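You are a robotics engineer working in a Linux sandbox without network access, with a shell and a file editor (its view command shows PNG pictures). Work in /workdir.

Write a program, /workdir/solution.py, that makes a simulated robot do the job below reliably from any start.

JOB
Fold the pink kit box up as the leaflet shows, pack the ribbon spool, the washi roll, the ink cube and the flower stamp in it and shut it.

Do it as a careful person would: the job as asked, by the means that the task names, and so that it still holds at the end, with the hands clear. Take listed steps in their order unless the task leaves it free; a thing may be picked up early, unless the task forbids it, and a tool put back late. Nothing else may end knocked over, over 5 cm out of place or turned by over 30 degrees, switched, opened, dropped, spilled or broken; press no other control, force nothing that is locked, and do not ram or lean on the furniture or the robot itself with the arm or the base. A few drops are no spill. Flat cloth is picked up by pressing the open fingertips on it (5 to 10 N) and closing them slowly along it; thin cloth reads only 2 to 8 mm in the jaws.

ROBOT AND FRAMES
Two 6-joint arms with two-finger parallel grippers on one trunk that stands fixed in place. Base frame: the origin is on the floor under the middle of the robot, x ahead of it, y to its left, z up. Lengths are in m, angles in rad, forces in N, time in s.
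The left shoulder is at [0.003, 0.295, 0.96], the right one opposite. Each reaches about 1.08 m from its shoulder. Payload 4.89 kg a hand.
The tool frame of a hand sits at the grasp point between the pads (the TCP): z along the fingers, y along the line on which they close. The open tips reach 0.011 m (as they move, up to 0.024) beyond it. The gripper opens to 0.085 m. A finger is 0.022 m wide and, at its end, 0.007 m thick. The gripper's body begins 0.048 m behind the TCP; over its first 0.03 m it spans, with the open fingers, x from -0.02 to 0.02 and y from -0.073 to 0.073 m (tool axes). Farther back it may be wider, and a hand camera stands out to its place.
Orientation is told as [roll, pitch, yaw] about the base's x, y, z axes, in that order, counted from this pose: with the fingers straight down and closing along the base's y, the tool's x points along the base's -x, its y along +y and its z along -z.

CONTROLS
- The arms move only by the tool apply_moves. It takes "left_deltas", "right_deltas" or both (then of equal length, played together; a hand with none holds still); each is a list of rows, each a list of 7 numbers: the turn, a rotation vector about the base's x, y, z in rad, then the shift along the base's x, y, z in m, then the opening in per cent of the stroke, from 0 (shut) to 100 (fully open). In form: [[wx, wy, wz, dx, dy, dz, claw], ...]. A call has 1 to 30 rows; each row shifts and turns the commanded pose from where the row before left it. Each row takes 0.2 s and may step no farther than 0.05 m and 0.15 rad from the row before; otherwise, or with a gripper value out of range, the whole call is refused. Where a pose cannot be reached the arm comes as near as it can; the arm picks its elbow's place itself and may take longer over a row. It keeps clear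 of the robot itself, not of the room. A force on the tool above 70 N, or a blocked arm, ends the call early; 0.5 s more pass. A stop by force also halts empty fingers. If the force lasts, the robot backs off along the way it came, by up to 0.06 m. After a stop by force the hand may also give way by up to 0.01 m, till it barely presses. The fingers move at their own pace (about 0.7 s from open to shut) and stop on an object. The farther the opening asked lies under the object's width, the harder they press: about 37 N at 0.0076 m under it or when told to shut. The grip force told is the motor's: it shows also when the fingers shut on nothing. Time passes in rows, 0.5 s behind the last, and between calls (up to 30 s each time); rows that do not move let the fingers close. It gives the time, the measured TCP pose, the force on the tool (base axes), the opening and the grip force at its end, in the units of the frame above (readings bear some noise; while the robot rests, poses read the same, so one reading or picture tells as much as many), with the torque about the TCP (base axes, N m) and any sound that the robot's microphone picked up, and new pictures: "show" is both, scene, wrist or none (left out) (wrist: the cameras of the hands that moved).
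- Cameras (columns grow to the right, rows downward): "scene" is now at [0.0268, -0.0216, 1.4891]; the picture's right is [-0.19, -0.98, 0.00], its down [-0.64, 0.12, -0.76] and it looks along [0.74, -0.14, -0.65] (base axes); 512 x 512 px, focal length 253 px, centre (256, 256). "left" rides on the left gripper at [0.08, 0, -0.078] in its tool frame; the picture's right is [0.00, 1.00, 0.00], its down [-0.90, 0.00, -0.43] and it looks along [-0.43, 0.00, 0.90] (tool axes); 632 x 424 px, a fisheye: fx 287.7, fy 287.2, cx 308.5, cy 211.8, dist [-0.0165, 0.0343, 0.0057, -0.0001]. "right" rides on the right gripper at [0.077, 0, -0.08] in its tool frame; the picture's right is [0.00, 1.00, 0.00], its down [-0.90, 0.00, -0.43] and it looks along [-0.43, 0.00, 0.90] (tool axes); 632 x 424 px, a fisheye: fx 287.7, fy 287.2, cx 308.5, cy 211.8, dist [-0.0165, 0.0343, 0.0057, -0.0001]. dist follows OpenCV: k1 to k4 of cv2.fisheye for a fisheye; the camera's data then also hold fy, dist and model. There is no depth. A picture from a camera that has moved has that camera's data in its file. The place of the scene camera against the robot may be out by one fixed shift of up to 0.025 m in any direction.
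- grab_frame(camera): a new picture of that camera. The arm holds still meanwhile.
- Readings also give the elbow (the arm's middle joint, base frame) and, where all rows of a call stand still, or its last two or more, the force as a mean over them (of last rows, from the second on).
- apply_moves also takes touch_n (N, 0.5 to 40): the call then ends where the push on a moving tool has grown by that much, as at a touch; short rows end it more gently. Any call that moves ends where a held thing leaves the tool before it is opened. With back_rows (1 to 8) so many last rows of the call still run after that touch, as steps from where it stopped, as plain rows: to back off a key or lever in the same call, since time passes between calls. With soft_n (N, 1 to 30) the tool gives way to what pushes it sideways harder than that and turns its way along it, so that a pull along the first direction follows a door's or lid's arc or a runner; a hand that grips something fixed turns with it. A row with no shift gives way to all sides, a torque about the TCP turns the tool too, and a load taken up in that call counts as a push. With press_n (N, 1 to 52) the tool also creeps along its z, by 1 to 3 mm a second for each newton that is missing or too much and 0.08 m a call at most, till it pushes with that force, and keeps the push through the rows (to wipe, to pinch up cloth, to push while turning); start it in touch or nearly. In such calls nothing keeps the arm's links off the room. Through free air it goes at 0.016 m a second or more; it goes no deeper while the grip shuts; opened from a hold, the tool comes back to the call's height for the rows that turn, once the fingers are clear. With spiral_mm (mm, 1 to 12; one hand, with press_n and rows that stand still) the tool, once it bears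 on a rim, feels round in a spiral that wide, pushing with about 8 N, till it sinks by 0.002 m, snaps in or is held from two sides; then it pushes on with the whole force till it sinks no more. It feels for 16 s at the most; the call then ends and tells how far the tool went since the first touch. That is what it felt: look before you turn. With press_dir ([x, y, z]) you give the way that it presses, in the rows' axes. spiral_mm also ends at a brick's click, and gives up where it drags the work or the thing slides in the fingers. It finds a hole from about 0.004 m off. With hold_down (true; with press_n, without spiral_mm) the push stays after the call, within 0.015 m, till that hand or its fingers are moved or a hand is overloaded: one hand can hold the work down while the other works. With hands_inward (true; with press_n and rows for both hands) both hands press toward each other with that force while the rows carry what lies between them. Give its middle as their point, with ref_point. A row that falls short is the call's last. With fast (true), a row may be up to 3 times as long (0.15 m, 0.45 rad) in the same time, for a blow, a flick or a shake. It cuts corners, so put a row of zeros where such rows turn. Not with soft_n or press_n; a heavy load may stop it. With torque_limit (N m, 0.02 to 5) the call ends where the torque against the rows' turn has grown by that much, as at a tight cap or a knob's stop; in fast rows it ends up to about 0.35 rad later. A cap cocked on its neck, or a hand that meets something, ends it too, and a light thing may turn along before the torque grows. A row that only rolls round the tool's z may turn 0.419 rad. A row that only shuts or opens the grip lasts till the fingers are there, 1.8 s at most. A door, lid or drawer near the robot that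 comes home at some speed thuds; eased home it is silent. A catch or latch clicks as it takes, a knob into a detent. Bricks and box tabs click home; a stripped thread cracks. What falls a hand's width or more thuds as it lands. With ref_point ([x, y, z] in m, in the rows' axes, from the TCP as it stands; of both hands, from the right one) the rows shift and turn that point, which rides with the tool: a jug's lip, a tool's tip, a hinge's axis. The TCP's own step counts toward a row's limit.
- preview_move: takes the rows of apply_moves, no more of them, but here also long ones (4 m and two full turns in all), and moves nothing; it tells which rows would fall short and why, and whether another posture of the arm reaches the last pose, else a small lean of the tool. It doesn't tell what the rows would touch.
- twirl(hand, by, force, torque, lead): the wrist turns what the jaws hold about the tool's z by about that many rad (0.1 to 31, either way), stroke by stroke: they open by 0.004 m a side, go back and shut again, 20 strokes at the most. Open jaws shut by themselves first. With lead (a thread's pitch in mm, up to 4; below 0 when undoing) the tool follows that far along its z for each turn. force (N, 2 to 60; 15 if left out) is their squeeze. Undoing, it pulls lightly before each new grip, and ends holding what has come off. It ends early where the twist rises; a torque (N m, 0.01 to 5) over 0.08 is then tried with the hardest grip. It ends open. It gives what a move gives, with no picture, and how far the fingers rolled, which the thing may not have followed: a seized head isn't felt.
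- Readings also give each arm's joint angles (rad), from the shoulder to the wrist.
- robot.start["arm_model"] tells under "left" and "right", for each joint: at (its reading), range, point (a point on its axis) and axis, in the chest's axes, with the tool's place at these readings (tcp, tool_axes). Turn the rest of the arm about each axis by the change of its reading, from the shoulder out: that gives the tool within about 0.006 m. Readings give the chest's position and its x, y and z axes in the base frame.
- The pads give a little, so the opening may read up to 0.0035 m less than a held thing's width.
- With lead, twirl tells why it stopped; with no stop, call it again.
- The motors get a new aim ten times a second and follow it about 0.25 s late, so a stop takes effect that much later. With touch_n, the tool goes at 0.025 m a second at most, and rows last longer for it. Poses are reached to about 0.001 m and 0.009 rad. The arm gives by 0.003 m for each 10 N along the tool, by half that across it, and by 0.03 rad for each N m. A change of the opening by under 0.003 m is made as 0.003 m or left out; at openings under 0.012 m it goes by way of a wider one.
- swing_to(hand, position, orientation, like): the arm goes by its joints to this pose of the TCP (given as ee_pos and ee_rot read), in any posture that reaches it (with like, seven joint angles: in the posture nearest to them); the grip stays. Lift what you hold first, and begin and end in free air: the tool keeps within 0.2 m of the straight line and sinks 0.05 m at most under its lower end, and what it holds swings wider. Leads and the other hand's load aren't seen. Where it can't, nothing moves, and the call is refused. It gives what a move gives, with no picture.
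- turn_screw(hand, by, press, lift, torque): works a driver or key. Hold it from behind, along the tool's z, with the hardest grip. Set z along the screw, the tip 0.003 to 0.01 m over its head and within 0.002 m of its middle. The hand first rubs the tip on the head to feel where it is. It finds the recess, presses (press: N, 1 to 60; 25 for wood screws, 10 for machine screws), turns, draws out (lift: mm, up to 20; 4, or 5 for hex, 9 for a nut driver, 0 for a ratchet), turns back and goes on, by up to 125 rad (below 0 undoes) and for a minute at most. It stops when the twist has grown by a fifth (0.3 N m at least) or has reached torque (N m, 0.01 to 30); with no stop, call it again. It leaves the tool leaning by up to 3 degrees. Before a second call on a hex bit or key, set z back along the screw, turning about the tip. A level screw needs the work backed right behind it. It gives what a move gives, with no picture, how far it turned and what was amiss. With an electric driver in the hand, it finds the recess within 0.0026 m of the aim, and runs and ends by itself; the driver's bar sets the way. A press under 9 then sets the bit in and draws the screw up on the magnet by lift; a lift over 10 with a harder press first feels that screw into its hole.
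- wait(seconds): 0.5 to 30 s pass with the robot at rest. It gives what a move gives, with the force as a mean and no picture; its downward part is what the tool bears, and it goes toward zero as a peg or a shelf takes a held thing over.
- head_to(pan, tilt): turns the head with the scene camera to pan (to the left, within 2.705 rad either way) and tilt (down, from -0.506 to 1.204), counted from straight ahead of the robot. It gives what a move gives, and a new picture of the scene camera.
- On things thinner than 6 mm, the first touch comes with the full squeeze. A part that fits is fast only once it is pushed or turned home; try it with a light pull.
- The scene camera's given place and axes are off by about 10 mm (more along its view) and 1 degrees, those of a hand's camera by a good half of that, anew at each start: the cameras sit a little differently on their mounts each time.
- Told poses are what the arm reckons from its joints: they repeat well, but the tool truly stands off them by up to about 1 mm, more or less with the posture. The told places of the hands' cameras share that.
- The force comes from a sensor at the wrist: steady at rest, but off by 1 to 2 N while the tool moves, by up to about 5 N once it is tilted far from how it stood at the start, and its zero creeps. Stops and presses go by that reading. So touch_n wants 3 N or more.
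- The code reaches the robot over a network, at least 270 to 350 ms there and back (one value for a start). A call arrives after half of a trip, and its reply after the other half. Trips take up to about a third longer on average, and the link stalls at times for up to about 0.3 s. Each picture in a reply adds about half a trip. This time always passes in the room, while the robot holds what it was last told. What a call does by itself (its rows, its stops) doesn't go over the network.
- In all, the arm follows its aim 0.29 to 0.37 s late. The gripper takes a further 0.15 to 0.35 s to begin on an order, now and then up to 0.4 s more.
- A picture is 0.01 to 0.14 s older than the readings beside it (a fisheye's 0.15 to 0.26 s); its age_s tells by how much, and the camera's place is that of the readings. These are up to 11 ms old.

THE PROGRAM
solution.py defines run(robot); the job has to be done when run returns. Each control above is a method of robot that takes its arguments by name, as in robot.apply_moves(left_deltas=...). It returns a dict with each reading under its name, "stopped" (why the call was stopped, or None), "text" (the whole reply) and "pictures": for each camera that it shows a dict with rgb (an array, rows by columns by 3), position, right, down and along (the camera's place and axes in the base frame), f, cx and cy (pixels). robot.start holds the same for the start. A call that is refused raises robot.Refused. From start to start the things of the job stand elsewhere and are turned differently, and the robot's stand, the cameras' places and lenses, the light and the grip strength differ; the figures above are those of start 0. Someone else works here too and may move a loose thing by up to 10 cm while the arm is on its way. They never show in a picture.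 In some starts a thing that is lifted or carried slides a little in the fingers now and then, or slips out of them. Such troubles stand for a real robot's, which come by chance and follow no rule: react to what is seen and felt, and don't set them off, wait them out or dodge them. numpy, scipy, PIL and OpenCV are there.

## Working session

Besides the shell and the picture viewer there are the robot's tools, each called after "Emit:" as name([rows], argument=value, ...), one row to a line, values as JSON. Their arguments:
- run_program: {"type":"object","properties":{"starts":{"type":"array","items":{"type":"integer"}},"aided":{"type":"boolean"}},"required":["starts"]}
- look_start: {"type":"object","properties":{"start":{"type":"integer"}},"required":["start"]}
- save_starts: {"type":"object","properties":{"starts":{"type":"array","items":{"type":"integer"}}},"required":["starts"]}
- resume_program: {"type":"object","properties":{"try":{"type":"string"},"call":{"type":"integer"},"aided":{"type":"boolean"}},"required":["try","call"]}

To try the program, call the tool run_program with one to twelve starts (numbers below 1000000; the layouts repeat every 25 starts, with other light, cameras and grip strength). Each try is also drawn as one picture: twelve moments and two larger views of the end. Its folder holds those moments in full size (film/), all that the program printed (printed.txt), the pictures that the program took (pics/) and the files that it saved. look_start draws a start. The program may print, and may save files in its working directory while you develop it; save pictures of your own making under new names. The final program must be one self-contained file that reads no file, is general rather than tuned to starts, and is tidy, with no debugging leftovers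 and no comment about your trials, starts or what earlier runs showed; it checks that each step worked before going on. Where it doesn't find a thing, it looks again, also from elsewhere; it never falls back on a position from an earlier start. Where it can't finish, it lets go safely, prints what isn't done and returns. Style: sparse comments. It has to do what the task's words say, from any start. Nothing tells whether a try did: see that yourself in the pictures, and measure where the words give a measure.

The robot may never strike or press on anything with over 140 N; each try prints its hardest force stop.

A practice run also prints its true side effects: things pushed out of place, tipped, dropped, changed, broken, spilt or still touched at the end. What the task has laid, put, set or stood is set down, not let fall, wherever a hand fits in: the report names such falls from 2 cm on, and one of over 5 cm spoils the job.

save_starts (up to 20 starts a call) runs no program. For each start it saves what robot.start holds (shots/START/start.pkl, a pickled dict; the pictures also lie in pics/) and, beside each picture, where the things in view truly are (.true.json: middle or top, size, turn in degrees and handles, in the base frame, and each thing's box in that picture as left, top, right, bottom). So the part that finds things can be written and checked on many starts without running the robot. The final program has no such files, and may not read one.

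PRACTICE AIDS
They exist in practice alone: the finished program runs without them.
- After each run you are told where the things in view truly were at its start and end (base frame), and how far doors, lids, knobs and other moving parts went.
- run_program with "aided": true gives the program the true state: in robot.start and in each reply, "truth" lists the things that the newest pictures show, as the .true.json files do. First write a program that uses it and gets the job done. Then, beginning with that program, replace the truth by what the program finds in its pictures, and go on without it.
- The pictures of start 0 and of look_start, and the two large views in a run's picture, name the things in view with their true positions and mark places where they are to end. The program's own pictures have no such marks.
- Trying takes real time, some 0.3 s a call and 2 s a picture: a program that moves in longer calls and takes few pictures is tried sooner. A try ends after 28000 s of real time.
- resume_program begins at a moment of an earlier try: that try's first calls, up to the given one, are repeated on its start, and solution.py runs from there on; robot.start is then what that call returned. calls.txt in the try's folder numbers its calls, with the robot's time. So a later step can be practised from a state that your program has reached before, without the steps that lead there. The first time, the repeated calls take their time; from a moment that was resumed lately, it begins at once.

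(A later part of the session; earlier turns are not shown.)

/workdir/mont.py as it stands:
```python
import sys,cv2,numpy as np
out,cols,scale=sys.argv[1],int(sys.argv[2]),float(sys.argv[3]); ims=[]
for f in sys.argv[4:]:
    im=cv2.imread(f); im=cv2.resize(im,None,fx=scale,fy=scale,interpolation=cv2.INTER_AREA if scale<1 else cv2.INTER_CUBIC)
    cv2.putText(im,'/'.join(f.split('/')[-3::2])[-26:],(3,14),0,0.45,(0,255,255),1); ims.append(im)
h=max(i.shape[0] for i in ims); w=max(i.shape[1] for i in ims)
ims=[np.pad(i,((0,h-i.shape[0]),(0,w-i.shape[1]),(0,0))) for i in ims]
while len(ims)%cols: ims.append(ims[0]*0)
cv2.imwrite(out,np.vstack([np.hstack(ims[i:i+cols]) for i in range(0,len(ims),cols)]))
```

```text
start 107: the program ran to its end; ended at 53 s after 22 calls; force stops 0; side effects: none; picture: runs/024_start107/film.png
truly, at the start (base frame, m): pink kit box middle [0.639, 0.4, 0.741], turned 23.0 degrees; ribbon spool middle [0.925, 0.182, 0.754], turned -136.0 degrees; pink kit box inside top [0.638, 0.402, 0.743], turned 23.0 degrees; washi roll middle [0.868, 0.132, 0.752], turned -136.0 degrees; ink cube middle [0.867, 0.246, 0.754], turned -141.0 degrees; flower stamp middle [0.812, 0.197, 0.754], turned -141.0 degrees; pink kit box left lid wing middle [0.483, 0.53, 0.741], turned to 0.0 degrees (shut 90.0, open 0.0); pink kit box lid middle [0.571, 0.563, 0.741], turned to -0.0 degrees (shut 90.0, open 0.0); pink kit box lid flap middle [0.54, 0.638, 0.741], turned to 0.0 degrees (shut 90.0, open 0.0); pink kit box left back ear middle [0.507, 0.443, 0.741], turned to 0.0 degrees (shut 90.0, open 0.0); pink kit box back wall middle [0.604, 0.484, 0.741], turned to -0.0 degrees (shut 90.0, open 0.0); pink kit box right lid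 wing middle [0.658, 0.602, 0.741], turned to 0.0 degrees (shut 90.0, open 0.0); pink kit box right back ear middle [0.702, 0.524, 0.741], turned to 0.0 degrees (shut 90.0, open 0.0); pink kit box left side middle [0.541, 0.36, 0.741], turned to -0.0 degrees (shut 90.0, open 0.0); muslin middle [0.458, 0.814, 0.76], its own corners [[0.389, 0.759, 0.746], [0.427, 0.756, 0.741], [0.556, 0.827, 0.742], [0.412, 0.876, 0.741]], 25% lying open; pink kit box right side middle [0.736, 0.441, 0.741], turned to -0.0 degrees (shut 90.0, open 0.0)
truly, at the end (base frame, m): pink kit box middle [0.639, 0.4, 0.741], turned 23.0 degrees; ribbon spool middle [0.925, 0.182, 0.754], turned -136.0 degrees; pink kit box inside top [0.638, 0.402, 0.743], turned 23.0 degrees; washi roll middle [0.868, 0.132, 0.752], turned -136.0 degrees; ink cube middle [0.867, 0.246, 0.754], turned -141.0 degrees; flower stamp middle [0.812, 0.197, 0.754], turned -141.0 degrees; pink kit box left lid wing middle [0.483, 0.53, 0.741], turned to 0.0 degrees (shut 90.0, open 0.0); pink kit box lid middle [0.571, 0.563, 0.741], turned to -0.0 degrees (shut 90.0, open 0.0); pink kit box left back ear middle [0.507, 0.443, 0.741], turned to 0.0 degrees (shut 90.0, open 0.0); pink kit box back wall middle [0.604, 0.484, 0.741], turned to -0.0 degrees (shut 90.0, open 0.0); pink kit box lid flap middle [0.54, 0.638, 0.741], turned to 0.0 degrees (shut 90.0, open 0.0); pink kit box right lid wing middle [0.658, 0.602, 0.741], turned to 0.0 degrees (shut 90.0, open 0.0); pink kit box left side middle [0.541, 0.36, 0.741], turned to -0.0 degrees (shut 90.0, open 0.0); pink kit box right back ear middle [0.702, 0.524, 0.741], turned to 0.0 degrees (shut 90.0, open 0.0); pink kit box right side middle [0.736, 0.441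, 0.741], turned to -0.0 degrees (shut 90.0, open 0.0); pink kit box left front ear middle [0.577, 0.275, 0.741], turned to -0.0 degrees (shut 90.0, open 0.0)
truly, parts that move: pink kit box left lid wing turns from 90 (shut) to 0 (open) degrees: 0 at the start, 0 to 0 on the way, 0 at the end; pink kit box lid turns from 90 (shut) to 0 (open) degrees: -0 at the start, -0 to -0 on the way, -0 at the end; pink kit box lid flap turns from 90 (shut) to 0 (open) degrees: 0 at the start, 0 to 0 on the way, 0 at the end; pink kit box left back ear turns from 90 (shut) to 0 (open) degrees: 0 at the start, 0 to 0 on the way, 0 at the end; pink kit box back wall turns from 90 (shut) to 0 (open) degrees: -0 at the start, -0 to -0 on the way, -0 at the end; pink kit box right lid wing turns from 90 (shut) to 0 (open) degrees: 0 at the start, 0 to 0 on the way, 0 at the end; pink kit box right back ear turns from 90 (shut) to 0 (open) degrees: 0 at the start, 0 to 0 on the way, 0 at the end; pink kit box left side turns from 90 (shut) to 0 (open) degrees: -0 at the start, -0 to -0 on the way, -0 at the end

start 108: the program ran to its end; ended at 61 s after 26 calls; force stops 0; side effects: none; picture: runs/024_start108/film.png
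truly, at the start (base frame, m): pink kit box middle [0.832, -0.053, 0.741], turned -168.0 degrees; ribbon spool middle [0.89, -0.495, 0.754], turned 177.0 degrees; pink kit box inside top [0.832, -0.055, 0.743], turned -168.0 degrees; washi roll middle [0.814, -0.487, 0.752], turned 177.0 degrees; ink cube middle [0.899, -0.409, 0.754], turned 171.0 degrees; flower stamp middle [0.826, -0.402, 0.754], turned 171.0 degrees; pink kit box right front ear middle [0.709, 0.015, 0.741], turned to -0.0 degrees (shut 90.0, open 0.0); pink kit box right side middle [0.728, -0.075, 0.741], turned to -0.0 degrees (shut 90.0, open 0.0); pink kit box inner wall middle [0.801, 0.089, 0.741], turned to 0.0 degrees (shut 90.0, open 0.0); pink kit box wall top middle [0.807, 0.062, 0.741], turned to -0.0 degrees (shut 90.0, open 0.0); pink kit box front wall middle [0.813, 0.036, 0.741], turned to -0.0 degrees (shut 90.0, open 0.0); pink kit box right back ear middle [0.748, -0.163, 0.741], turned to 0.0 degrees (shut 90.0, open 0.0)
truly, at the end (base frame, m): pink kit box middle [0.832, -0.053, 0.741], turned -168.0 degrees; ribbon spool middle [0.89, -0.495, 0.754], turned 177.0 degrees; pink kit box inside top [0.832, -0.055, 0.743], turned -168.0 degrees; washi roll middle [0.814, -0.487, 0.752], turned 177.0 degrees; ink cube middle [0.899, -0.409, 0.754], turned 171.0 degrees; flower stamp middle [0.826, -0.402, 0.754], turned 171.0 degrees; goods tray middle [0.857, -0.448, 0.746], turned 174.0 degrees; pink kit box lid flap middle [0.886, -0.305, 0.741], turned to 0.0 degrees (shut 90.0, open 0.0); pink kit box right lid wing middle [0.777, -0.248, 0.741], turned to 0.0 degrees (shut 90.0, open 0.0); pink kit box lid middle [0.869, -0.225, 0.741], turned to -0.0 degrees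 (shut 90.0, open 0.0); leaflet middle [1.099, -0.425, 0.873], turned -90.0 degrees; pink kit box left lid wing middle [0.962, -0.208, 0.741], turned to 0.0 degrees (shut 90.0, open 0.0); pink kit box right back ear middle [0.748, -0.163, 0.741], turned to 0.0 degrees (shut 90.0, open 0.0); pink kit box back wall middle [0.851, -0.142, 0.741], turned to -0.0 degrees (shut 90.0, open 0.0); pink kit box left back ear middle [0.954, -0.119, 0.741], turned to 0.0 degrees (shut 90.0, open 0.0); pink kit box right front ear middle [0.709, 0.015, 0.741], turned to -0.0 degrees (shut 90.0, open 0.0)
truly, parts that move: pink kit box right front ear turns from 90 (shut) to 0 (open) degrees: -0 at the start, -0 to -0 on the way, -0 at the end; pink kit box right side turns from 90 (shut) to 0 (open) degrees: -0 at the start, -0 to -0 on the way, -0 at the end; pink kit box inner wall turns from 90 (shut) to 0 (open) degrees: 0 at the start, 0 to 0 on the way, 0 at the end; pink kit box wall top turns from 90 (shut) to 0 (open) degrees: -0 at the start, -0 to -0 on the way, -0 at the end; pink kit box front wall turns from 90 (shut) to 0 (open) degrees: -0 at the start, -0 to -0 on the way, -0 at the end; pink kit box right back ear turns from 90 (shut) to 0 (open) degrees: 0 at the start, 0 to 0 on the way, 0 at the end; pink kit box right lid wing turns from 90 (shut) to 0 (open) degrees: 0 at the start, 0 to 0 on the way, 0 at the end; pink kit box lid turns from 90 (shut) to 0 (open) degrees: -0 at the start, -0 to -0 on the way, -0 at the end

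start 109: the program ran to its end; ended at 53 s after 22 calls; force stops 0; side effects: none; picture: runs/024_start109/film.png
truly, at the start (base frame, m): pink kit box middle [0.721, -0.096, 0.741], turned -16.0 degrees; ribbon spool middle [0.916, -0.493, 0.754], turned 177.0 degrees; pink kit box inside top [0.721, -0.095, 0.743], turned -16.0 degrees; washi roll middle [0.841, -0.486, 0.752], turned 177.0 degrees; ink cube middle [0.925, -0.407, 0.754], turned 172.0 degrees; flower stamp middle [0.851, -0.4, 0.754], turned 172.0 degrees; pink kit box left back ear middle [0.643, 0.019, 0.741], turned to 0.0 degrees (shut 90.0, open 0.0); pink kit box left lid wing middle [0.677, 0.102, 0.741], turned to 0.0 degrees (shut 90.0, open 0.0); pink kit box back wall middle [0.745, -0.009, 0.741], turned to -0.0 degrees (shut 90.0, open 0.0); pink kit box lid middle [0.768, 0.074, 0.741], turned to -0.0 degrees (shut 90.0, open 0.0); pink kit box left side middle [0.619, -0.068, 0.741], turned to -0.0 degrees (shut 90.0, open 0.0); pink kit box lid flap middle [0.79, 0.152, 0.741], turned to 0.0 degrees (shut 90.0, open 0.0); pink kit box right lid wing middle [0.86, 0.051, 0.741], turned to 0.0 degrees (shut 90.0, open 0.0); pink kit box left front ear middle [0.594, -0.157, 0.741], turned to -0.0 degrees (shut 90.0, open 0.0); pink kit box right back ear middle [0.847, -0.038, 0.741], turned to 0.0 degrees (shut 90.0, open 0.0); pink kit box front wall middle [0.697, -0.184, 0.741], turned to -0.0 degrees (shut 90.0, open 0.0)
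truly, at the end (base frame, m): pink kit box middle [0.721, -0.096, 0.741], turned -16.0 degrees; ribbon spool middle [0.916, -0.493, 0.754], turned 177.0 degrees; pink kit box inside top [0.721, -0.095, 0.743], turned -16.0 degrees; washi roll middle [0.841, -0.486, 0.752], turned 177.0 degrees; ink cube middle [0.925, -0.407, 0.754], turned 172.0 degrees; flower stamp middle [0.851, -0.4, 0.754], turned 172.0 degrees; pink kit box inner wall middle [0.682, -0.236, 0.741], turned to 0.0 degrees (shut 90.0, open 0.0); pink kit box left front ear middle [0.594, -0.157, 0.741], turned to -0.0 degrees (shut 90.0, open 0.0); pink kit box wall top middle [0.689, -0.21, 0.741], turned to -0.0 degrees (shut 90.0, open 0.0); pink kit box left lid wing middle [0.677, 0.102, 0.741], turned to 0.0 degrees (shut 90.0, open 0.0); pink kit box front wall middle [0.697, -0.184, 0.741], turned to -0.0 degrees (shut 90.0, open 0.0); pink kit box left back ear middle [0.643, 0.019, 0.741], turned to 0.0 degrees (shut 90.0, open 0.0); pink kit box left side middle [0.619, -0.068, 0.741], turned to -0.0 degrees (shut 90.0, open 0.0); pink kit box right front ear middle [0.798, -0.214, 0.741], turned to -0.0 degrees (shut 90.0, open 0.0); pink kit box lid flap middle [0.79, 0.152, 0.741], turned to 0.0 degrees (shut 90.0, open 0.0); pink kit box lid middle [0.768, 0.074, 0.741], turned to -0.0 degrees (shut 90.0, open 0.0)
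truly, parts that move: pink kit box left back ear turns from 90 (shut) to 0 (open) degrees: 0 at the start, 0 to 0 on the way, 0 at the end; pink kit box left lid wing turns from 90 (shut) to 0 (open) degrees: 0 at the start, 0 to 0 on the way, 0 at the end; pink kit box back wall turns from 90 (shut) to 0 (open) degrees: -0 at the start, -0 to -0 on the way, -0 at the end; pink kit box lid turns from 90 (shut) to 0 (open) degrees: -0 at the start, -0 to -0 on the way, -0 at the end; pink kit box left side turns from 90 (shut) to 0 (open) degrees: -0 at the start, -0 to -0 on the way, -0 at the end; pink kit box lid flap turns from 90 (shut) to 0 (open) degrees: 0 at the start, 0 to 0 on the way, 0 at the end; pink kit box right lid wing turns from 90 (shut) to 0 (open) degrees: 0 at the start, 0 to 0 on the way, 0 at the end; pink kit box left front ear turns from 90 (shut) to 0 (open) degrees: -0 at the start, -0 to -0 on the way, -0 at the end

start 113: the program ran to its end; ended at 53 s after 22 calls; force stops 0; side effects: none; picture: runs/024_start113/film.png
truly, at the start (base frame, m): pink kit box middle [0.778, -0.013, 0.741], turned -136.0 degrees; ribbon spool middle [0.881, -0.339, 0.754], turned 15.0 degrees; pink kit box inside top [0.779, -0.014, 0.743], turned -136.0 degrees; washi roll middle [0.955, -0.323, 0.752], turned 15.0 degrees; ink cube middle [0.899, -0.423, 0.754], turned 10.0 degrees; flower stamp middle [0.972, -0.408, 0.754], turned 10.0 degrees; pink kit box inner wall middle [0.676, 0.091, 0.741], turned to 0.0 degrees (shut 90.0, open 0.0); pink kit box wall top middle [0.695, 0.071, 0.741], turned to -0.0 degrees (shut 90.0, open 0.0); pink kit box front wall middle [0.714, 0.052, 0.741], turned to -0.0 degrees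 (shut 90.0, open 0.0); pink kit box left front ear middle [0.788, 0.127, 0.741], turned to -0.0 degrees (shut 90.0, open 0.0); pink kit box right front ear middle [0.637, -0.021, 0.741], turned to -0.0 degrees (shut 90.0, open 0.0); pink kit box left side middle [0.853, 0.061, 0.741], turned to -0.0 degrees (shut 90.0, open 0.0); pink kit box right side middle [0.702, -0.087, 0.741], turned to -0.0 degrees (shut 90.0, open 0.0); pink kit box back wall middle [0.841, -0.078, 0.741], turned to -0.0 degrees (shut 90.0, open 0.0); pink kit box left back ear middle [0.916, -0.004, 0.741], turned to 0.0 degrees (shut 90.0, open 0.0); pink kit box right back ear middle [0.765, -0.151, 0.741], turned to 0.0 degrees (shut 90.0, open 0.0)
truly, at the end (base frame, m): pink kit box middle [0.778, -0.013, 0.741], turned -136.0 degrees; ribbon spool middle [0.881, -0.339, 0.754], turned 15.0 degrees; pink kit box inside top [0.779, -0.014, 0.743], turned -136.0 degrees; washi roll middle [0.955, -0.323, 0.752], turned 15.0 degrees; ink cube middle [0.899, -0.423, 0.754], turned 10.0 degrees; flower stamp middle [0.972, -0.408, 0.754], turned 10.0 degrees; pink kit box inner wall middle [0.676, 0.091, 0.741], turned to 0.0 degrees (shut 90.0, open 0.0); pink kit box wall top middle [0.695, 0.071, 0.741], turned to -0.0 degrees (shut 90.0, open 0.0); pink kit box right side middle [0.702, -0.087, 0.741], turned to -0.0 degrees (shut 90.0, open 0.0); pink kit box right back ear middle [0.765, -0.151, 0.741], turned to 0.0 degrees (shut 90.0, open 0.0); pink kit box right front ear middle [0.637, -0.021, 0.741], turned to -0.0 degrees (shut 90.0, open 0.0); pink kit box front wall middle [0.714, 0.052, 0.741], turned to -0.0 degrees (shut 90.0, open 0.0); pink kit box left front ear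 middle [0.788, 0.127, 0.741], turned to -0.0 degrees (shut 90.0, open 0.0); pink kit box right lid wing middle [0.835, -0.208, 0.741], turned to 0.0 degrees (shut 90.0, open 0.0)
truly, parts that move: pink kit box inner wall turns from 90 (shut) to 0 (open) degrees: 0 at the start, 0 to 0 on the way, 0 at the end; pink kit box wall top turns from 90 (shut) to 0 (open) degrees: -0 at the start, -0 to -0 on the way, -0 at the end; pink kit box front wall turns from 90 (shut) to 0 (open) degrees: -0 at the start, -0 to -0 on the way, -0 at the end; pink kit box left front ear turns from 90 (shut) to 0 (open) degrees: -0 at the start, -0 to -0 on the way, -0 at the end; pink kit box right front ear turns from 90 (shut) to 0 (open) degrees: -0 at the start, -0 to -0 on the way, -0 at the end; pink kit box left side turns from 90 (shut) to 0 (open) degrees: -0 at the start, -0 to -0 on the way, -0 at the end; pink kit box right side turns from 90 (shut) to 0 (open) degrees: -0 at the start, -0 to -0 on the way, -0 at the end; pink kit box back wall turns from 90 (shut) to 0 (open) degrees: -0 at the start, -0 to -0 on the way, -0 at the end

start 114: the program ran to its end; ended at 61 s after 26 calls; force stops 0; side effects: none; picture: runs/024_start114/film.png
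truly, at the start (base frame, m): pink kit box middle [0.814, -0.035, 0.741], turned 4.0 degrees; ribbon spool middle [0.747, -0.372, 0.754], turned 115.0 degrees; pink kit box inside top [0.814, -0.034, 0.743], turned 4.0 degrees; washi roll middle [0.718, -0.302, 0.752], turned 115.0 degrees; ink cube middle [0.826, -0.339, 0.754], turned 110.0 degrees; flower stamp middle [0.798, -0.27, 0.754], turned 110.0 degrees; pink kit box left back ear middle [0.702, 0.047, 0.741], turned to 0.0 degrees (shut 90.0, open 0.0); pink kit box left lid wing middle [0.706, 0.136, 0.741], turned to 0.0 degrees (shut 90.0, open 0.0); pink kit box left side middle [0.709, -0.043, 0.741], turned to -0.0 degrees (shut 90.0, open 0.0); pink kit box left front ear middle [0.716, -0.135, 0.741], turned to -0.0 degrees (shut 90.0, open 0.0); pink kit box back wall middle [0.807, 0.055, 0.741], turned to -0.0 degrees (shut 90.0, open 0.0); pink kit box lid middle [0.801, 0.141, 0.741], turned to -0.0 degrees (shut 90.0, open 0.0); pink kit box lid flap middle [0.795, 0.221, 0.741], turned to 0.0 degrees (shut 90.0, open 0.0); door middle [0.05, -0.622, 0.999], turned to 0.0 degrees (shut 0.0, open 100.0)
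truly, at the end (base frame, m): pink kit box middle [0.814, -0.035, 0.741], turned 4.0 degrees; ribbon spool middle [0.747, -0.372, 0.754], turned 115.0 degrees; pink kit box inside top [0.814, -0.034, 0.743], turned 4.0 degrees; washi roll middle [0.718, -0.302, 0.752], turned 115.0 degrees; ink cube middle [0.826, -0.339, 0.754], turned 110.0 degrees; flower stamp middle [0.798, -0.27, 0.754], turned 110.0 degrees; goods tray middle [0.772, -0.32, 0.746], turned 113.0 degrees; pink kit box inner wall middle [0.825, -0.18, 0.741], turned to 0.0 degrees (shut 90.0, open 0.0); pink kit box wall top middle [0.823, -0.153, 0.741], turned to -0.0 degrees (shut 90.0, open 0.0); pink kit box left front ear middle [0.716, -0.135, 0.741], turned to -0.0 degrees (shut 90.0, open 0.0); pink kit box front wall middle [0.821, -0.126, 0.741], turned to -0.0 degrees (shut 90.0, open 0.0); pink kit box right front ear middle [0.926, -0.12, 0.741], turned to -0.0 degrees (shut 90.0, open 0.0); pink kit box left side middle [0.709, -0.043, 0.741], turned to -0.0 degrees (shut 90.0, open 0.0); pink kit box left lid wing middle [0.706, 0.136, 0.741], turned to 0.0 degrees (shut 90.0, open 0.0); pink kit box lid flap middle [0.795, 0.221, 0.741], turned to 0.0 degrees (shut 90.0, open 0.0); pink kit box right side middle [0.919, -0.028, 0.741], turned to -0.0 degrees (shut 90.0, open 0.0)
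truly, parts that move: pink kit box left back ear turns from 90 (shut) to 0 (open) degrees: 0 at the start, 0 to 0 on the way, 0 at the end; pink kit box left lid wing turns from 90 (shut) to 0 (open) degrees: 0 at the start, 0 to 0 on the way, 0 at the end; pink kit box left side turns from 90 (shut) to 0 (open) degrees: -0 at the start, -0 to -0 on the way, -0 at the end; pink kit box left front ear turns from 90 (shut) to 0 (open) degrees: -0 at the start, -0 to -0 on the way, -0 at the end; pink kit box back wall turns from 90 (shut) to 0 (open) degrees: -0 at the start, -0 to -0 on the way, -0 at the end; pink kit box lid turns from 90 (shut) to 0 (open) degrees: -0 at the start, -0 to -0 on the way, -0 at the end; pink kit box lid flap turns from 90 (shut) to 0 (open) degrees: 0 at the start, 0 to 0 on the way, 0 at the end; door turns from 0 (shut) to 100 (open) degrees: 0 at the start, 0 to 0 on the way, 0 at the end

start 115: the program ran to its end; ended at 57 s after 26 calls; force stops 0; side effects: none; picture: runs/024_start115/film.png
truly, at the start (base frame, m): pink kit box middle [0.816, -0.147, 0.741], turned 107.0 degrees; ribbon spool middle [0.863, -0.494, 0.754], turned -179.0 degrees; pink kit box inside top [0.815, -0.147, 0.743], turned 107.0 degrees; washi roll middle [0.787, -0.491, 0.752], turned -179.0 degrees; ink cube middle [0.866, -0.408, 0.754], turned 176.0 degrees; flower stamp middle [0.792, -0.405, 0.754], turned 176.0 degrees; pink kit box right lid wing middle [0.617, -0.107, 0.741], turned to 0.0 degrees (shut 90.0, open 0.0); pink kit box right back ear middle [0.7, -0.071, 0.741], turned to 0.0 degrees (shut 90.0, open 0.0); pink kit box lid flap middle [0.57, -0.22, 0.741], turned to -0.0 degrees (shut 90.0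, open 0.0); pink kit box left lid wing middle [0.672, -0.289, 0.741], turned to 0.0 degrees (shut 90.0, open 0.0); pink kit box lid middle [0.647, -0.197, 0.741], turned to -0.0 degrees (shut 90.0, open 0.0); pink kit box back wall middle [0.729, -0.172, 0.741], turned to -0.0 degrees (shut 90.0, open 0.0); pink kit box right side middle [0.786, -0.045, 0.741], turned to -0.0 degrees (shut 90.0, open 0.0); pink kit box left back ear middle [0.76, -0.273, 0.741], turned to 0.0 degrees (shut 90.0, open 0.0)
truly, at the end (base frame, m): pink kit box middle [0.816, -0.147, 0.741], turned 107.0 degrees; ribbon spool middle [0.863, -0.494, 0.754], turned -179.0 degrees; pink kit box inside top [0.815, -0.147, 0.743], turned 107.0 degrees; washi roll middle [0.787, -0.491, 0.752], turned -179.0 degrees; ink cube middle [0.866, -0.408, 0.754], turned 176.0 degrees; flower stamp middle [0.792, -0.405, 0.754], turned 176.0 degrees; goods tray middle [0.826, -0.45, 0.746], turned 178.0 degrees; pink kit box left back ear middle [0.76, -0.273, 0.741], turned to 0.0 degrees (shut 90.0, open 0.0); pink kit box left lid wing middle [0.672, -0.289, 0.741], turned to 0.0 degrees (shut 90.0, open 0.0); pink kit box left side middle [0.846, -0.248, 0.741], turned to -0.0 degrees (shut 90.0, open 0.0); leaflet middle [1.099, -0.425, 0.873], turned -90.0 degrees; pink kit box left front ear middle [0.935, -0.221, 0.741], turned to -0.0 degrees (shut 90.0, open 0.0); pink kit box back wall middle [0.729, -0.172, 0.741], turned to -0.0 degrees (shut 90.0, open 0.0); pink kit box lid middle [0.647, -0.197, 0.741], turned to -0.0 degrees (shut 90.0, open 0.0); pink kit box lid flap middle [0.57, -0.22, 0.741], turned to -0.0 degrees (shut 90.0, open 0.0); pink kit box front wall middle [0.903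, -0.121, 0.741], turned to -0.0 degrees (shut 90.0, open 0.0)
truly, parts that move: pink kit box right lid wing turns from 90 (shut) to 0 (open) degrees: 0 at the start, 0 to 0 on the way, 0 at the end; pink kit box right back ear turns from 90 (shut) to 0 (open) degrees: 0 at the start, 0 to 0 on the way, 0 at the end; pink kit box lid flap turns from 90 (shut) to 0 (open) degrees: -0 at the start, -0 to -0 on the way, -0 at the end; pink kit box left lid wing turns from 90 (shut) to 0 (open) degrees: 0 at the start, 0 to 0 on the way, 0 at the end; pink kit box lid turns from 90 (shut) to 0 (open) degrees: -0 at the start, -0 to -0 on the way, -0 at the end; pink kit box back wall turns from 90 (shut) to 0 (open) degrees: -0 at the start, -0 to -0 on the way, -0 at the end; pink kit box right side turns from 90 (shut) to 0 (open) degrees: -0 at the start, -0 to -0 on the way, -0 at the end; pink kit box left back ear turns from 90 (shut) to 0 (open) degrees: 0 at the start, 0 to 0 on the way, 0 at the end

start 119: the program ran to its end; ended at 53 s after 22 calls; force stops 0; side effects: none; picture: runs/024_start119/film.png
truly, at the start (base frame, m): pink kit box middle [0.769, 0.025, 0.741], turned -27.0 degrees; ribbon spool middle [0.847, -0.28, 0.754], turned -20.0 degrees; pink kit box inside top [0.77, 0.026, 0.743], turned -27.0 degrees; washi roll middle [0.917, -0.309, 0.752], turned -20.0 degrees; ink cube middle [0.814, -0.359, 0.754], turned -25.0 degrees; flower stamp middle [0.883, -0.388, 0.754], turned -25.0 degrees; pink kit box left side middle [0.675, 0.073, 0.741], turned to -0.0 degrees (shut 90.0, open 0.0); pink kit box left front ear middle [0.633, -0.009, 0.741], turned to -0.0 degrees (shut 90.0, open 0.0); pink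 kit box left back ear middle [0.717, 0.153, 0.741], turned to 0.0 degrees (shut 90.0, open 0.0); pink kit box front wall middle [0.727, -0.056, 0.741], turned to -0.0 degrees (shut 90.0, open 0.0); pink kit box wall top middle [0.714, -0.08, 0.741], turned to -0.0 degrees (shut 90.0, open 0.0); pink kit box inner wall middle [0.702, -0.104, 0.741], turned to -0.0 degrees (shut 90.0, open 0.0); pink kit box left lid wing middle [0.767, 0.227, 0.741], turned to 0.0 degrees (shut 90.0, open 0.0); pink kit box back wall middle [0.811, 0.105, 0.741], turned to -0.0 degrees (shut 90.0, open 0.0); pink kit box lid middle [0.85, 0.181, 0.741], turned to 0.0 degrees (shut 90.0, open 0.0); pink kit box right side middle [0.863, -0.024, 0.741], turned to -0.0 degrees (shut 90.0, open 0.0)
truly, at the end (base frame, m): pink kit box middle [0.769, 0.025, 0.741], turned -27.0 degrees; ribbon spool middle [0.847, -0.28, 0.754], turned -20.0 degrees; pink kit box inside top [0.77, 0.026, 0.743], turned -27.0 degrees; washi roll middle [0.917, -0.309, 0.752], turned -20.0 degrees; ink cube middle [0.814, -0.359, 0.754], turned -25.0 degrees; flower stamp middle [0.883, -0.388, 0.754], turned -25.0 degrees; pink kit box left back ear middle [0.717, 0.153, 0.741], turned to 0.0 degrees (shut 90.0, open 0.0); pink kit box inner wall middle [0.702, -0.104, 0.741], turned to -0.0 degrees (shut 90.0, open 0.0); pink kit box left lid wing middle [0.767, 0.227, 0.741], turned to 0.0 degrees (shut 90.0, open 0.0); pink kit box wall top middle [0.714, -0.08, 0.741], turned to -0.0 degrees (shut 90.0, open 0.0); pink kit box left side middle [0.675, 0.073, 0.741], turned to -0.0 degrees (shut 90.0, open 0.0); pink kit box left front ear middle [0.633, -0.009, 0.741], turned to -0.0 degrees (shut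 90.0, open 0.0); pink kit box front wall middle [0.727, -0.056, 0.741], turned to -0.0 degrees (shut 90.0, open 0.0); pink kit box right front ear middle [0.82, -0.106, 0.741], turned to -0.0 degrees (shut 90.0, open 0.0); pink kit box lid middle [0.85, 0.181, 0.741], turned to 0.0 degrees (shut 90.0, open 0.0); pink kit box back wall middle [0.811, 0.105, 0.741], turned to -0.0 degrees (shut 90.0, open 0.0)
truly, parts that move: pink kit box left side turns from 90 (shut) to 0 (open) degrees: -0 at the start, -0 to -0 on the way, -0 at the end; pink kit box left front ear turns from 90 (shut) to 0 (open) degrees: -0 at the start, -0 to -0 on the way, -0 at the end; pink kit box left back ear turns from 90 (shut) to 0 (open) degrees: 0 at the start, 0 to 0 on the way, 0 at the end; pink kit box front wall turns from 90 (shut) to 0 (open) degrees: -0 at the start, -0 to -0 on the way, -0 at the end; pink kit box wall top turns from 90 (shut) to 0 (open) degrees: -0 at the start, -0 to -0 on the way, -0 at the end; pink kit box inner wall turns from 90 (shut) to 0 (open) degrees: -0 at the start, -0 to -0 on the way, -0 at the end; pink kit box left lid wing turns from 90 (shut) to 0 (open) degrees: 0 at the start, 0 to 0 on the way, 0 at the end; pink kit box back wall turns from 90 (shut) to 0 (open) degrees: -0 at the start, -0 to -0 on the way, -0 at the end

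start 121: the program ran to its end; ended at 59 s after 26 calls; force stops 0; side effects: none; picture: runs/024_start121/film.png
truly, at the start (base frame, m): pink kit box middle [0.757, -0.007, 0.741], turned -60.0 degrees; ribbon spool middle [0.802, -0.352, 0.754], turned -159.0 degrees; pink kit box inside top [0.759, -0.006, 0.743], turned -60.0 degrees; washi roll middle [0.73, -0.377, 0.752], turned -159.0 degrees; ink cube middle [0.774, -0.271, 0.754], turned -164.0 degrees; flower stamp middle [0.704, -0.295, 0.754], turned -164.0 degrees; pink kit box left front ear middle [0.625, 0.039, 0.741], turned to -0.0 degrees (shut 90.0, open 0.0); pink kit box left side middle [0.705, 0.085, 0.741], turned to -0.0 degrees (shut 90.0, open 0.0); pink kit box front wall middle [0.678, -0.052, 0.741], turned to -0.0 degrees (shut 90.0, open 0.0); pink kit box wall top middle [0.655, -0.065, 0.741], turned to -0.0 degrees (shut 90.0, open 0.0); pink kit box inner wall middle [0.631, -0.079, 0.741], turned to -0.0 degrees (shut 90.0, open 0.0); pink kit box left back ear middle [0.783, 0.129, 0.741], turned to 0.0 degrees (shut 90.0, open 0.0); pink kit box back wall middle [0.836, 0.038, 0.741], turned to -0.0 degrees (shut 90.0, open 0.0); pink kit box right front ear middle [0.729, -0.144, 0.741], turned to -0.0 degrees (shut 90.0, open 0.0); pink kit box right side middle [0.809, -0.099, 0.741], turned to -0.0 degrees (shut 90.0, open 0.0); pink kit box left lid wing middle [0.866, 0.164, 0.741], turned to 0.0 degrees (shut 90.0, open 0.0)
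truly, at the end (base frame, m): pink kit box middle [0.757, -0.007, 0.741], turned -60.0 degrees; ribbon spool middle [0.802, -0.352, 0.754], turned -159.0 degrees; pink kit box inside top [0.759, -0.006, 0.743], turned -60.0 degrees; washi roll middle [0.73, -0.377, 0.752], turned -159.0 degrees; ink cube middle [0.774, -0.271, 0.754], turned -164.0 degrees; flower stamp middle [0.704, -0.295, 0.754], turned -164.0 degrees; goods tray middle [0.752, -0.324, 0.746], turned -161.0 degrees; pink kit box right front ear middle [0.729, -0.144, 0.741], turned to -0.0 degrees (shut 90.0, open 0.0); pink kit box right side middle [0.809, -0.099, 0.741], turned to -0.0 degrees (shut 90.0, open 0.0); pink kit box inner wall middle [0.631, -0.079, 0.741], turned to -0.0 degrees (shut 90.0, open 0.0); pink kit box wall top middle [0.655, -0.065, 0.741], turned to -0.0 degrees (shut 90.0, open 0.0); pink kit box front wall middle [0.678, -0.052, 0.741], turned to -0.0 degrees (shut 90.0, open 0.0); pink kit box right back ear middle [0.888, -0.054, 0.741], turned to 0.0 degrees (shut 90.0, open 0.0); pink kit box left front ear middle [0.625, 0.039, 0.741], turned to -0.0 degrees (shut 90.0, open 0.0); pink kit box left side middle [0.705, 0.085, 0.741], turned to -0.0 degrees (shut 90.0, open 0.0); leaflet middle [1.099, -0.375, 0.873], turned -90.0 degrees
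truly, parts that move: pink kit box left front ear turns from 90 (shut) to 0 (open) degrees: -0 at the start, -0 to -0 on the way, -0 at the end; pink kit box left side turns from 90 (shut) to 0 (open) degrees: -0 at the start, -0 to -0 on the way, -0 at the end; pink kit box front wall turns from 90 (shut) to 0 (open) degrees: -0 at the start, -0 to -0 on the way, -0 at the end; pink kit box wall top turns from 90 (shut) to 0 (open) degrees: -0 at the start, -0 to -0 on the way, -0 at the end; pink kit box inner wall turns from 90 (shut) to 0 (open) degrees: -0 at the start, -0 to -0 on the way, -0 at the end; pink kit box left back ear turns from 90 (shut) to 0 (open) degrees: 0 at the start, 0 to 0 on the way, 0 at the end; pink kit box back wall turns from 90 (shut) to 0 (open) degrees: -0 at the start, -0 to -0 on the way, -0 at the end; pink kit box right front ear turns from 90 (shut) to 0 (open) degrees: -0 at the start, -0 to -0 on the way, -0 at the end

start 123: the program ran to its end; ended at 55 s after 25 calls; force stops 0; side effects: none; picture: runs/024_start123/film.png
truly, at the start (base frame, m): pink kit box middle [0.84, -0.102, 0.741], turned 31.0 degrees; ribbon spool middle [0.777, -0.431, 0.754], turned -91.0 degrees; pink kit box inside top [0.839, -0.1, 0.743], turned 31.0 degrees; washi roll middle [0.772, -0.507, 0.752], turned -91.0 degrees; ink cube middle [0.691, -0.426, 0.754], turned -96.0 degrees; flower stamp middle [0.687, -0.5, 0.754], turned -96.0 degrees; pink kit box left lid wing middle [0.667, 0.003, 0.741], turned to 0.0 degrees (shut 90.0, open 0.0); pink kit box left back ear middle [0.703, -0.079, 0.741], turned to 0.0 degrees (shut 90.0, open 0.0); pink kit box lid flap middle [0.708, 0.119, 0.741],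 turned to 0.0 degrees (shut 90.0, open 0.0); pink kit box lid middle [0.749, 0.049, 0.741], turned to -0.0 degrees (shut 90.0, open 0.0); pink kit box back wall middle [0.793, -0.024, 0.741], turned to -0.0 degrees (shut 90.0, open 0.0); pink kit box left side middle [0.75, -0.156, 0.741], turned to -0.0 degrees (shut 90.0, open 0.0); goods tray middle [0.732, -0.466, 0.746], turned -93.0 degrees; pink kit box right lid wing middle [0.829, 0.1, 0.741], turned to 0.0 degrees (shut 90.0, open 0.0); pink kit box right back ear middle [0.884, 0.03, 0.741], turned to 0.0 degrees (shut 90.0, open 0.0)
truly, at the end (base frame, m): pink kit box middle [0.84, -0.102, 0.741], turned 31.0 degrees; ribbon spool middle [0.777, -0.431, 0.754], turned -91.0 degrees; pink kit box inside top [0.839, -0.1, 0.743], turned 31.0 degrees; washi roll middle [0.772, -0.507, 0.752], turned -91.0 degrees; ink cube middle [0.691, -0.426, 0.754], turned -96.0 degrees; flower stamp middle [0.687, -0.5, 0.754], turned -96.0 degrees; goods tray middle [0.732, -0.466, 0.746], turned -93.0 degrees; pink kit box left front ear middle [0.797, -0.236, 0.741], turned to -0.0 degrees (shut 90.0, open 0.0); pink kit box lid flap middle [0.708, 0.119, 0.741], turned to 0.0 degrees (shut 90.0, open 0.0); pink kit box left side middle [0.75, -0.156, 0.741], turned to -0.0 degrees (shut 90.0, open 0.0); pink kit box inner wall middle [0.915, -0.226, 0.741], turned to 0.0 degrees (shut 90.0, open 0.0); pink kit box wall top middle [0.901, -0.203, 0.741], turned to -0.0 degrees (shut 90.0, open 0.0); pink kit box front wall middle [0.887, -0.18, 0.741], turned to -0.0 degrees (shut 90.0, open 0.0); pink kit box left lid wing middle [0.667, 0.003, 0.741], turned to 0.0 degrees (shut 90.0, open 0.0); pink kit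 box lid middle [0.749, 0.049, 0.741], turned to -0.0 degrees (shut 90.0, open 0.0); pink kit box left back ear middle [0.703, -0.079, 0.741], turned to 0.0 degrees (shut 90.0, open 0.0)
truly, parts that move: pink kit box left lid wing turns from 90 (shut) to 0 (open) degrees: 0 at the start, 0 to 0 on the way, 0 at the end; pink kit box left back ear turns from 90 (shut) to 0 (open) degrees: 0 at the start, 0 to 0 on the way, 0 at the end; pink kit box lid flap turns from 90 (shut) to 0 (open) degrees: 0 at the start, 0 to 0 on the way, 0 at the end; pink kit box lid turns from 90 (shut) to 0 (open) degrees: -0 at the start, -0 to -0 on the way, -0 at the end; pink kit box back wall turns from 90 (shut) to 0 (open) degrees: -0 at the start, -0 to -0 on the way, -0 at the end; pink kit box left side turns from 90 (shut) to 0 (open) degrees: -0 at the start, -0 to -0 on the way, -0 at the end; pink kit box right lid wing turns from 90 (shut) to 0 (open) degrees: 0 at the start, 0 to 0 on the way, 0 at the end; pink kit box right back ear turns from 90 (shut) to 0 (open) degrees: 0 at the start, 0 to 0 on the way, 0 at the end
```

```bash
cd /workdir; ls runs/024_start104/pics runs/024_start100/pics; python3 mont.py v.png 4 0.62 runs/024_start114/pics/*.png
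```

```text
runs/024_start100/pics:
000_left.json
000_left.png
000_right.json
000_right.png
000_scene.json
000_scene.png
001_scene.json
001_scene.png
005_left.json
005_left.png
008_left.json
008_left.png
011_left.json
011_left.png
013_left.json
013_left.png
017_right.json
017_right.png
020_right.json
020_right.png
022_right.json
022_right.png
025_right.json
025_right.png
029_scene.json
029_scene.png
031_right.json
031_right.png
034_right.json
034_right.png

runs/024_start104/pics:
000_left.json
000_left.png
000_right.json
000_right.png
000_scene.json
000_scene.png
001_scene.json
001_scene.png
005_left.json
005_left.png
007_left.json
007_left.png
010_left.json
010_left.png
012_left.json
012_left.png
016_right.json
016_right.png
019_right.json
019_right.png
021_right.json
021_right.png
024_right.json
024_right.png
028_scene.json
028_scene.png
```

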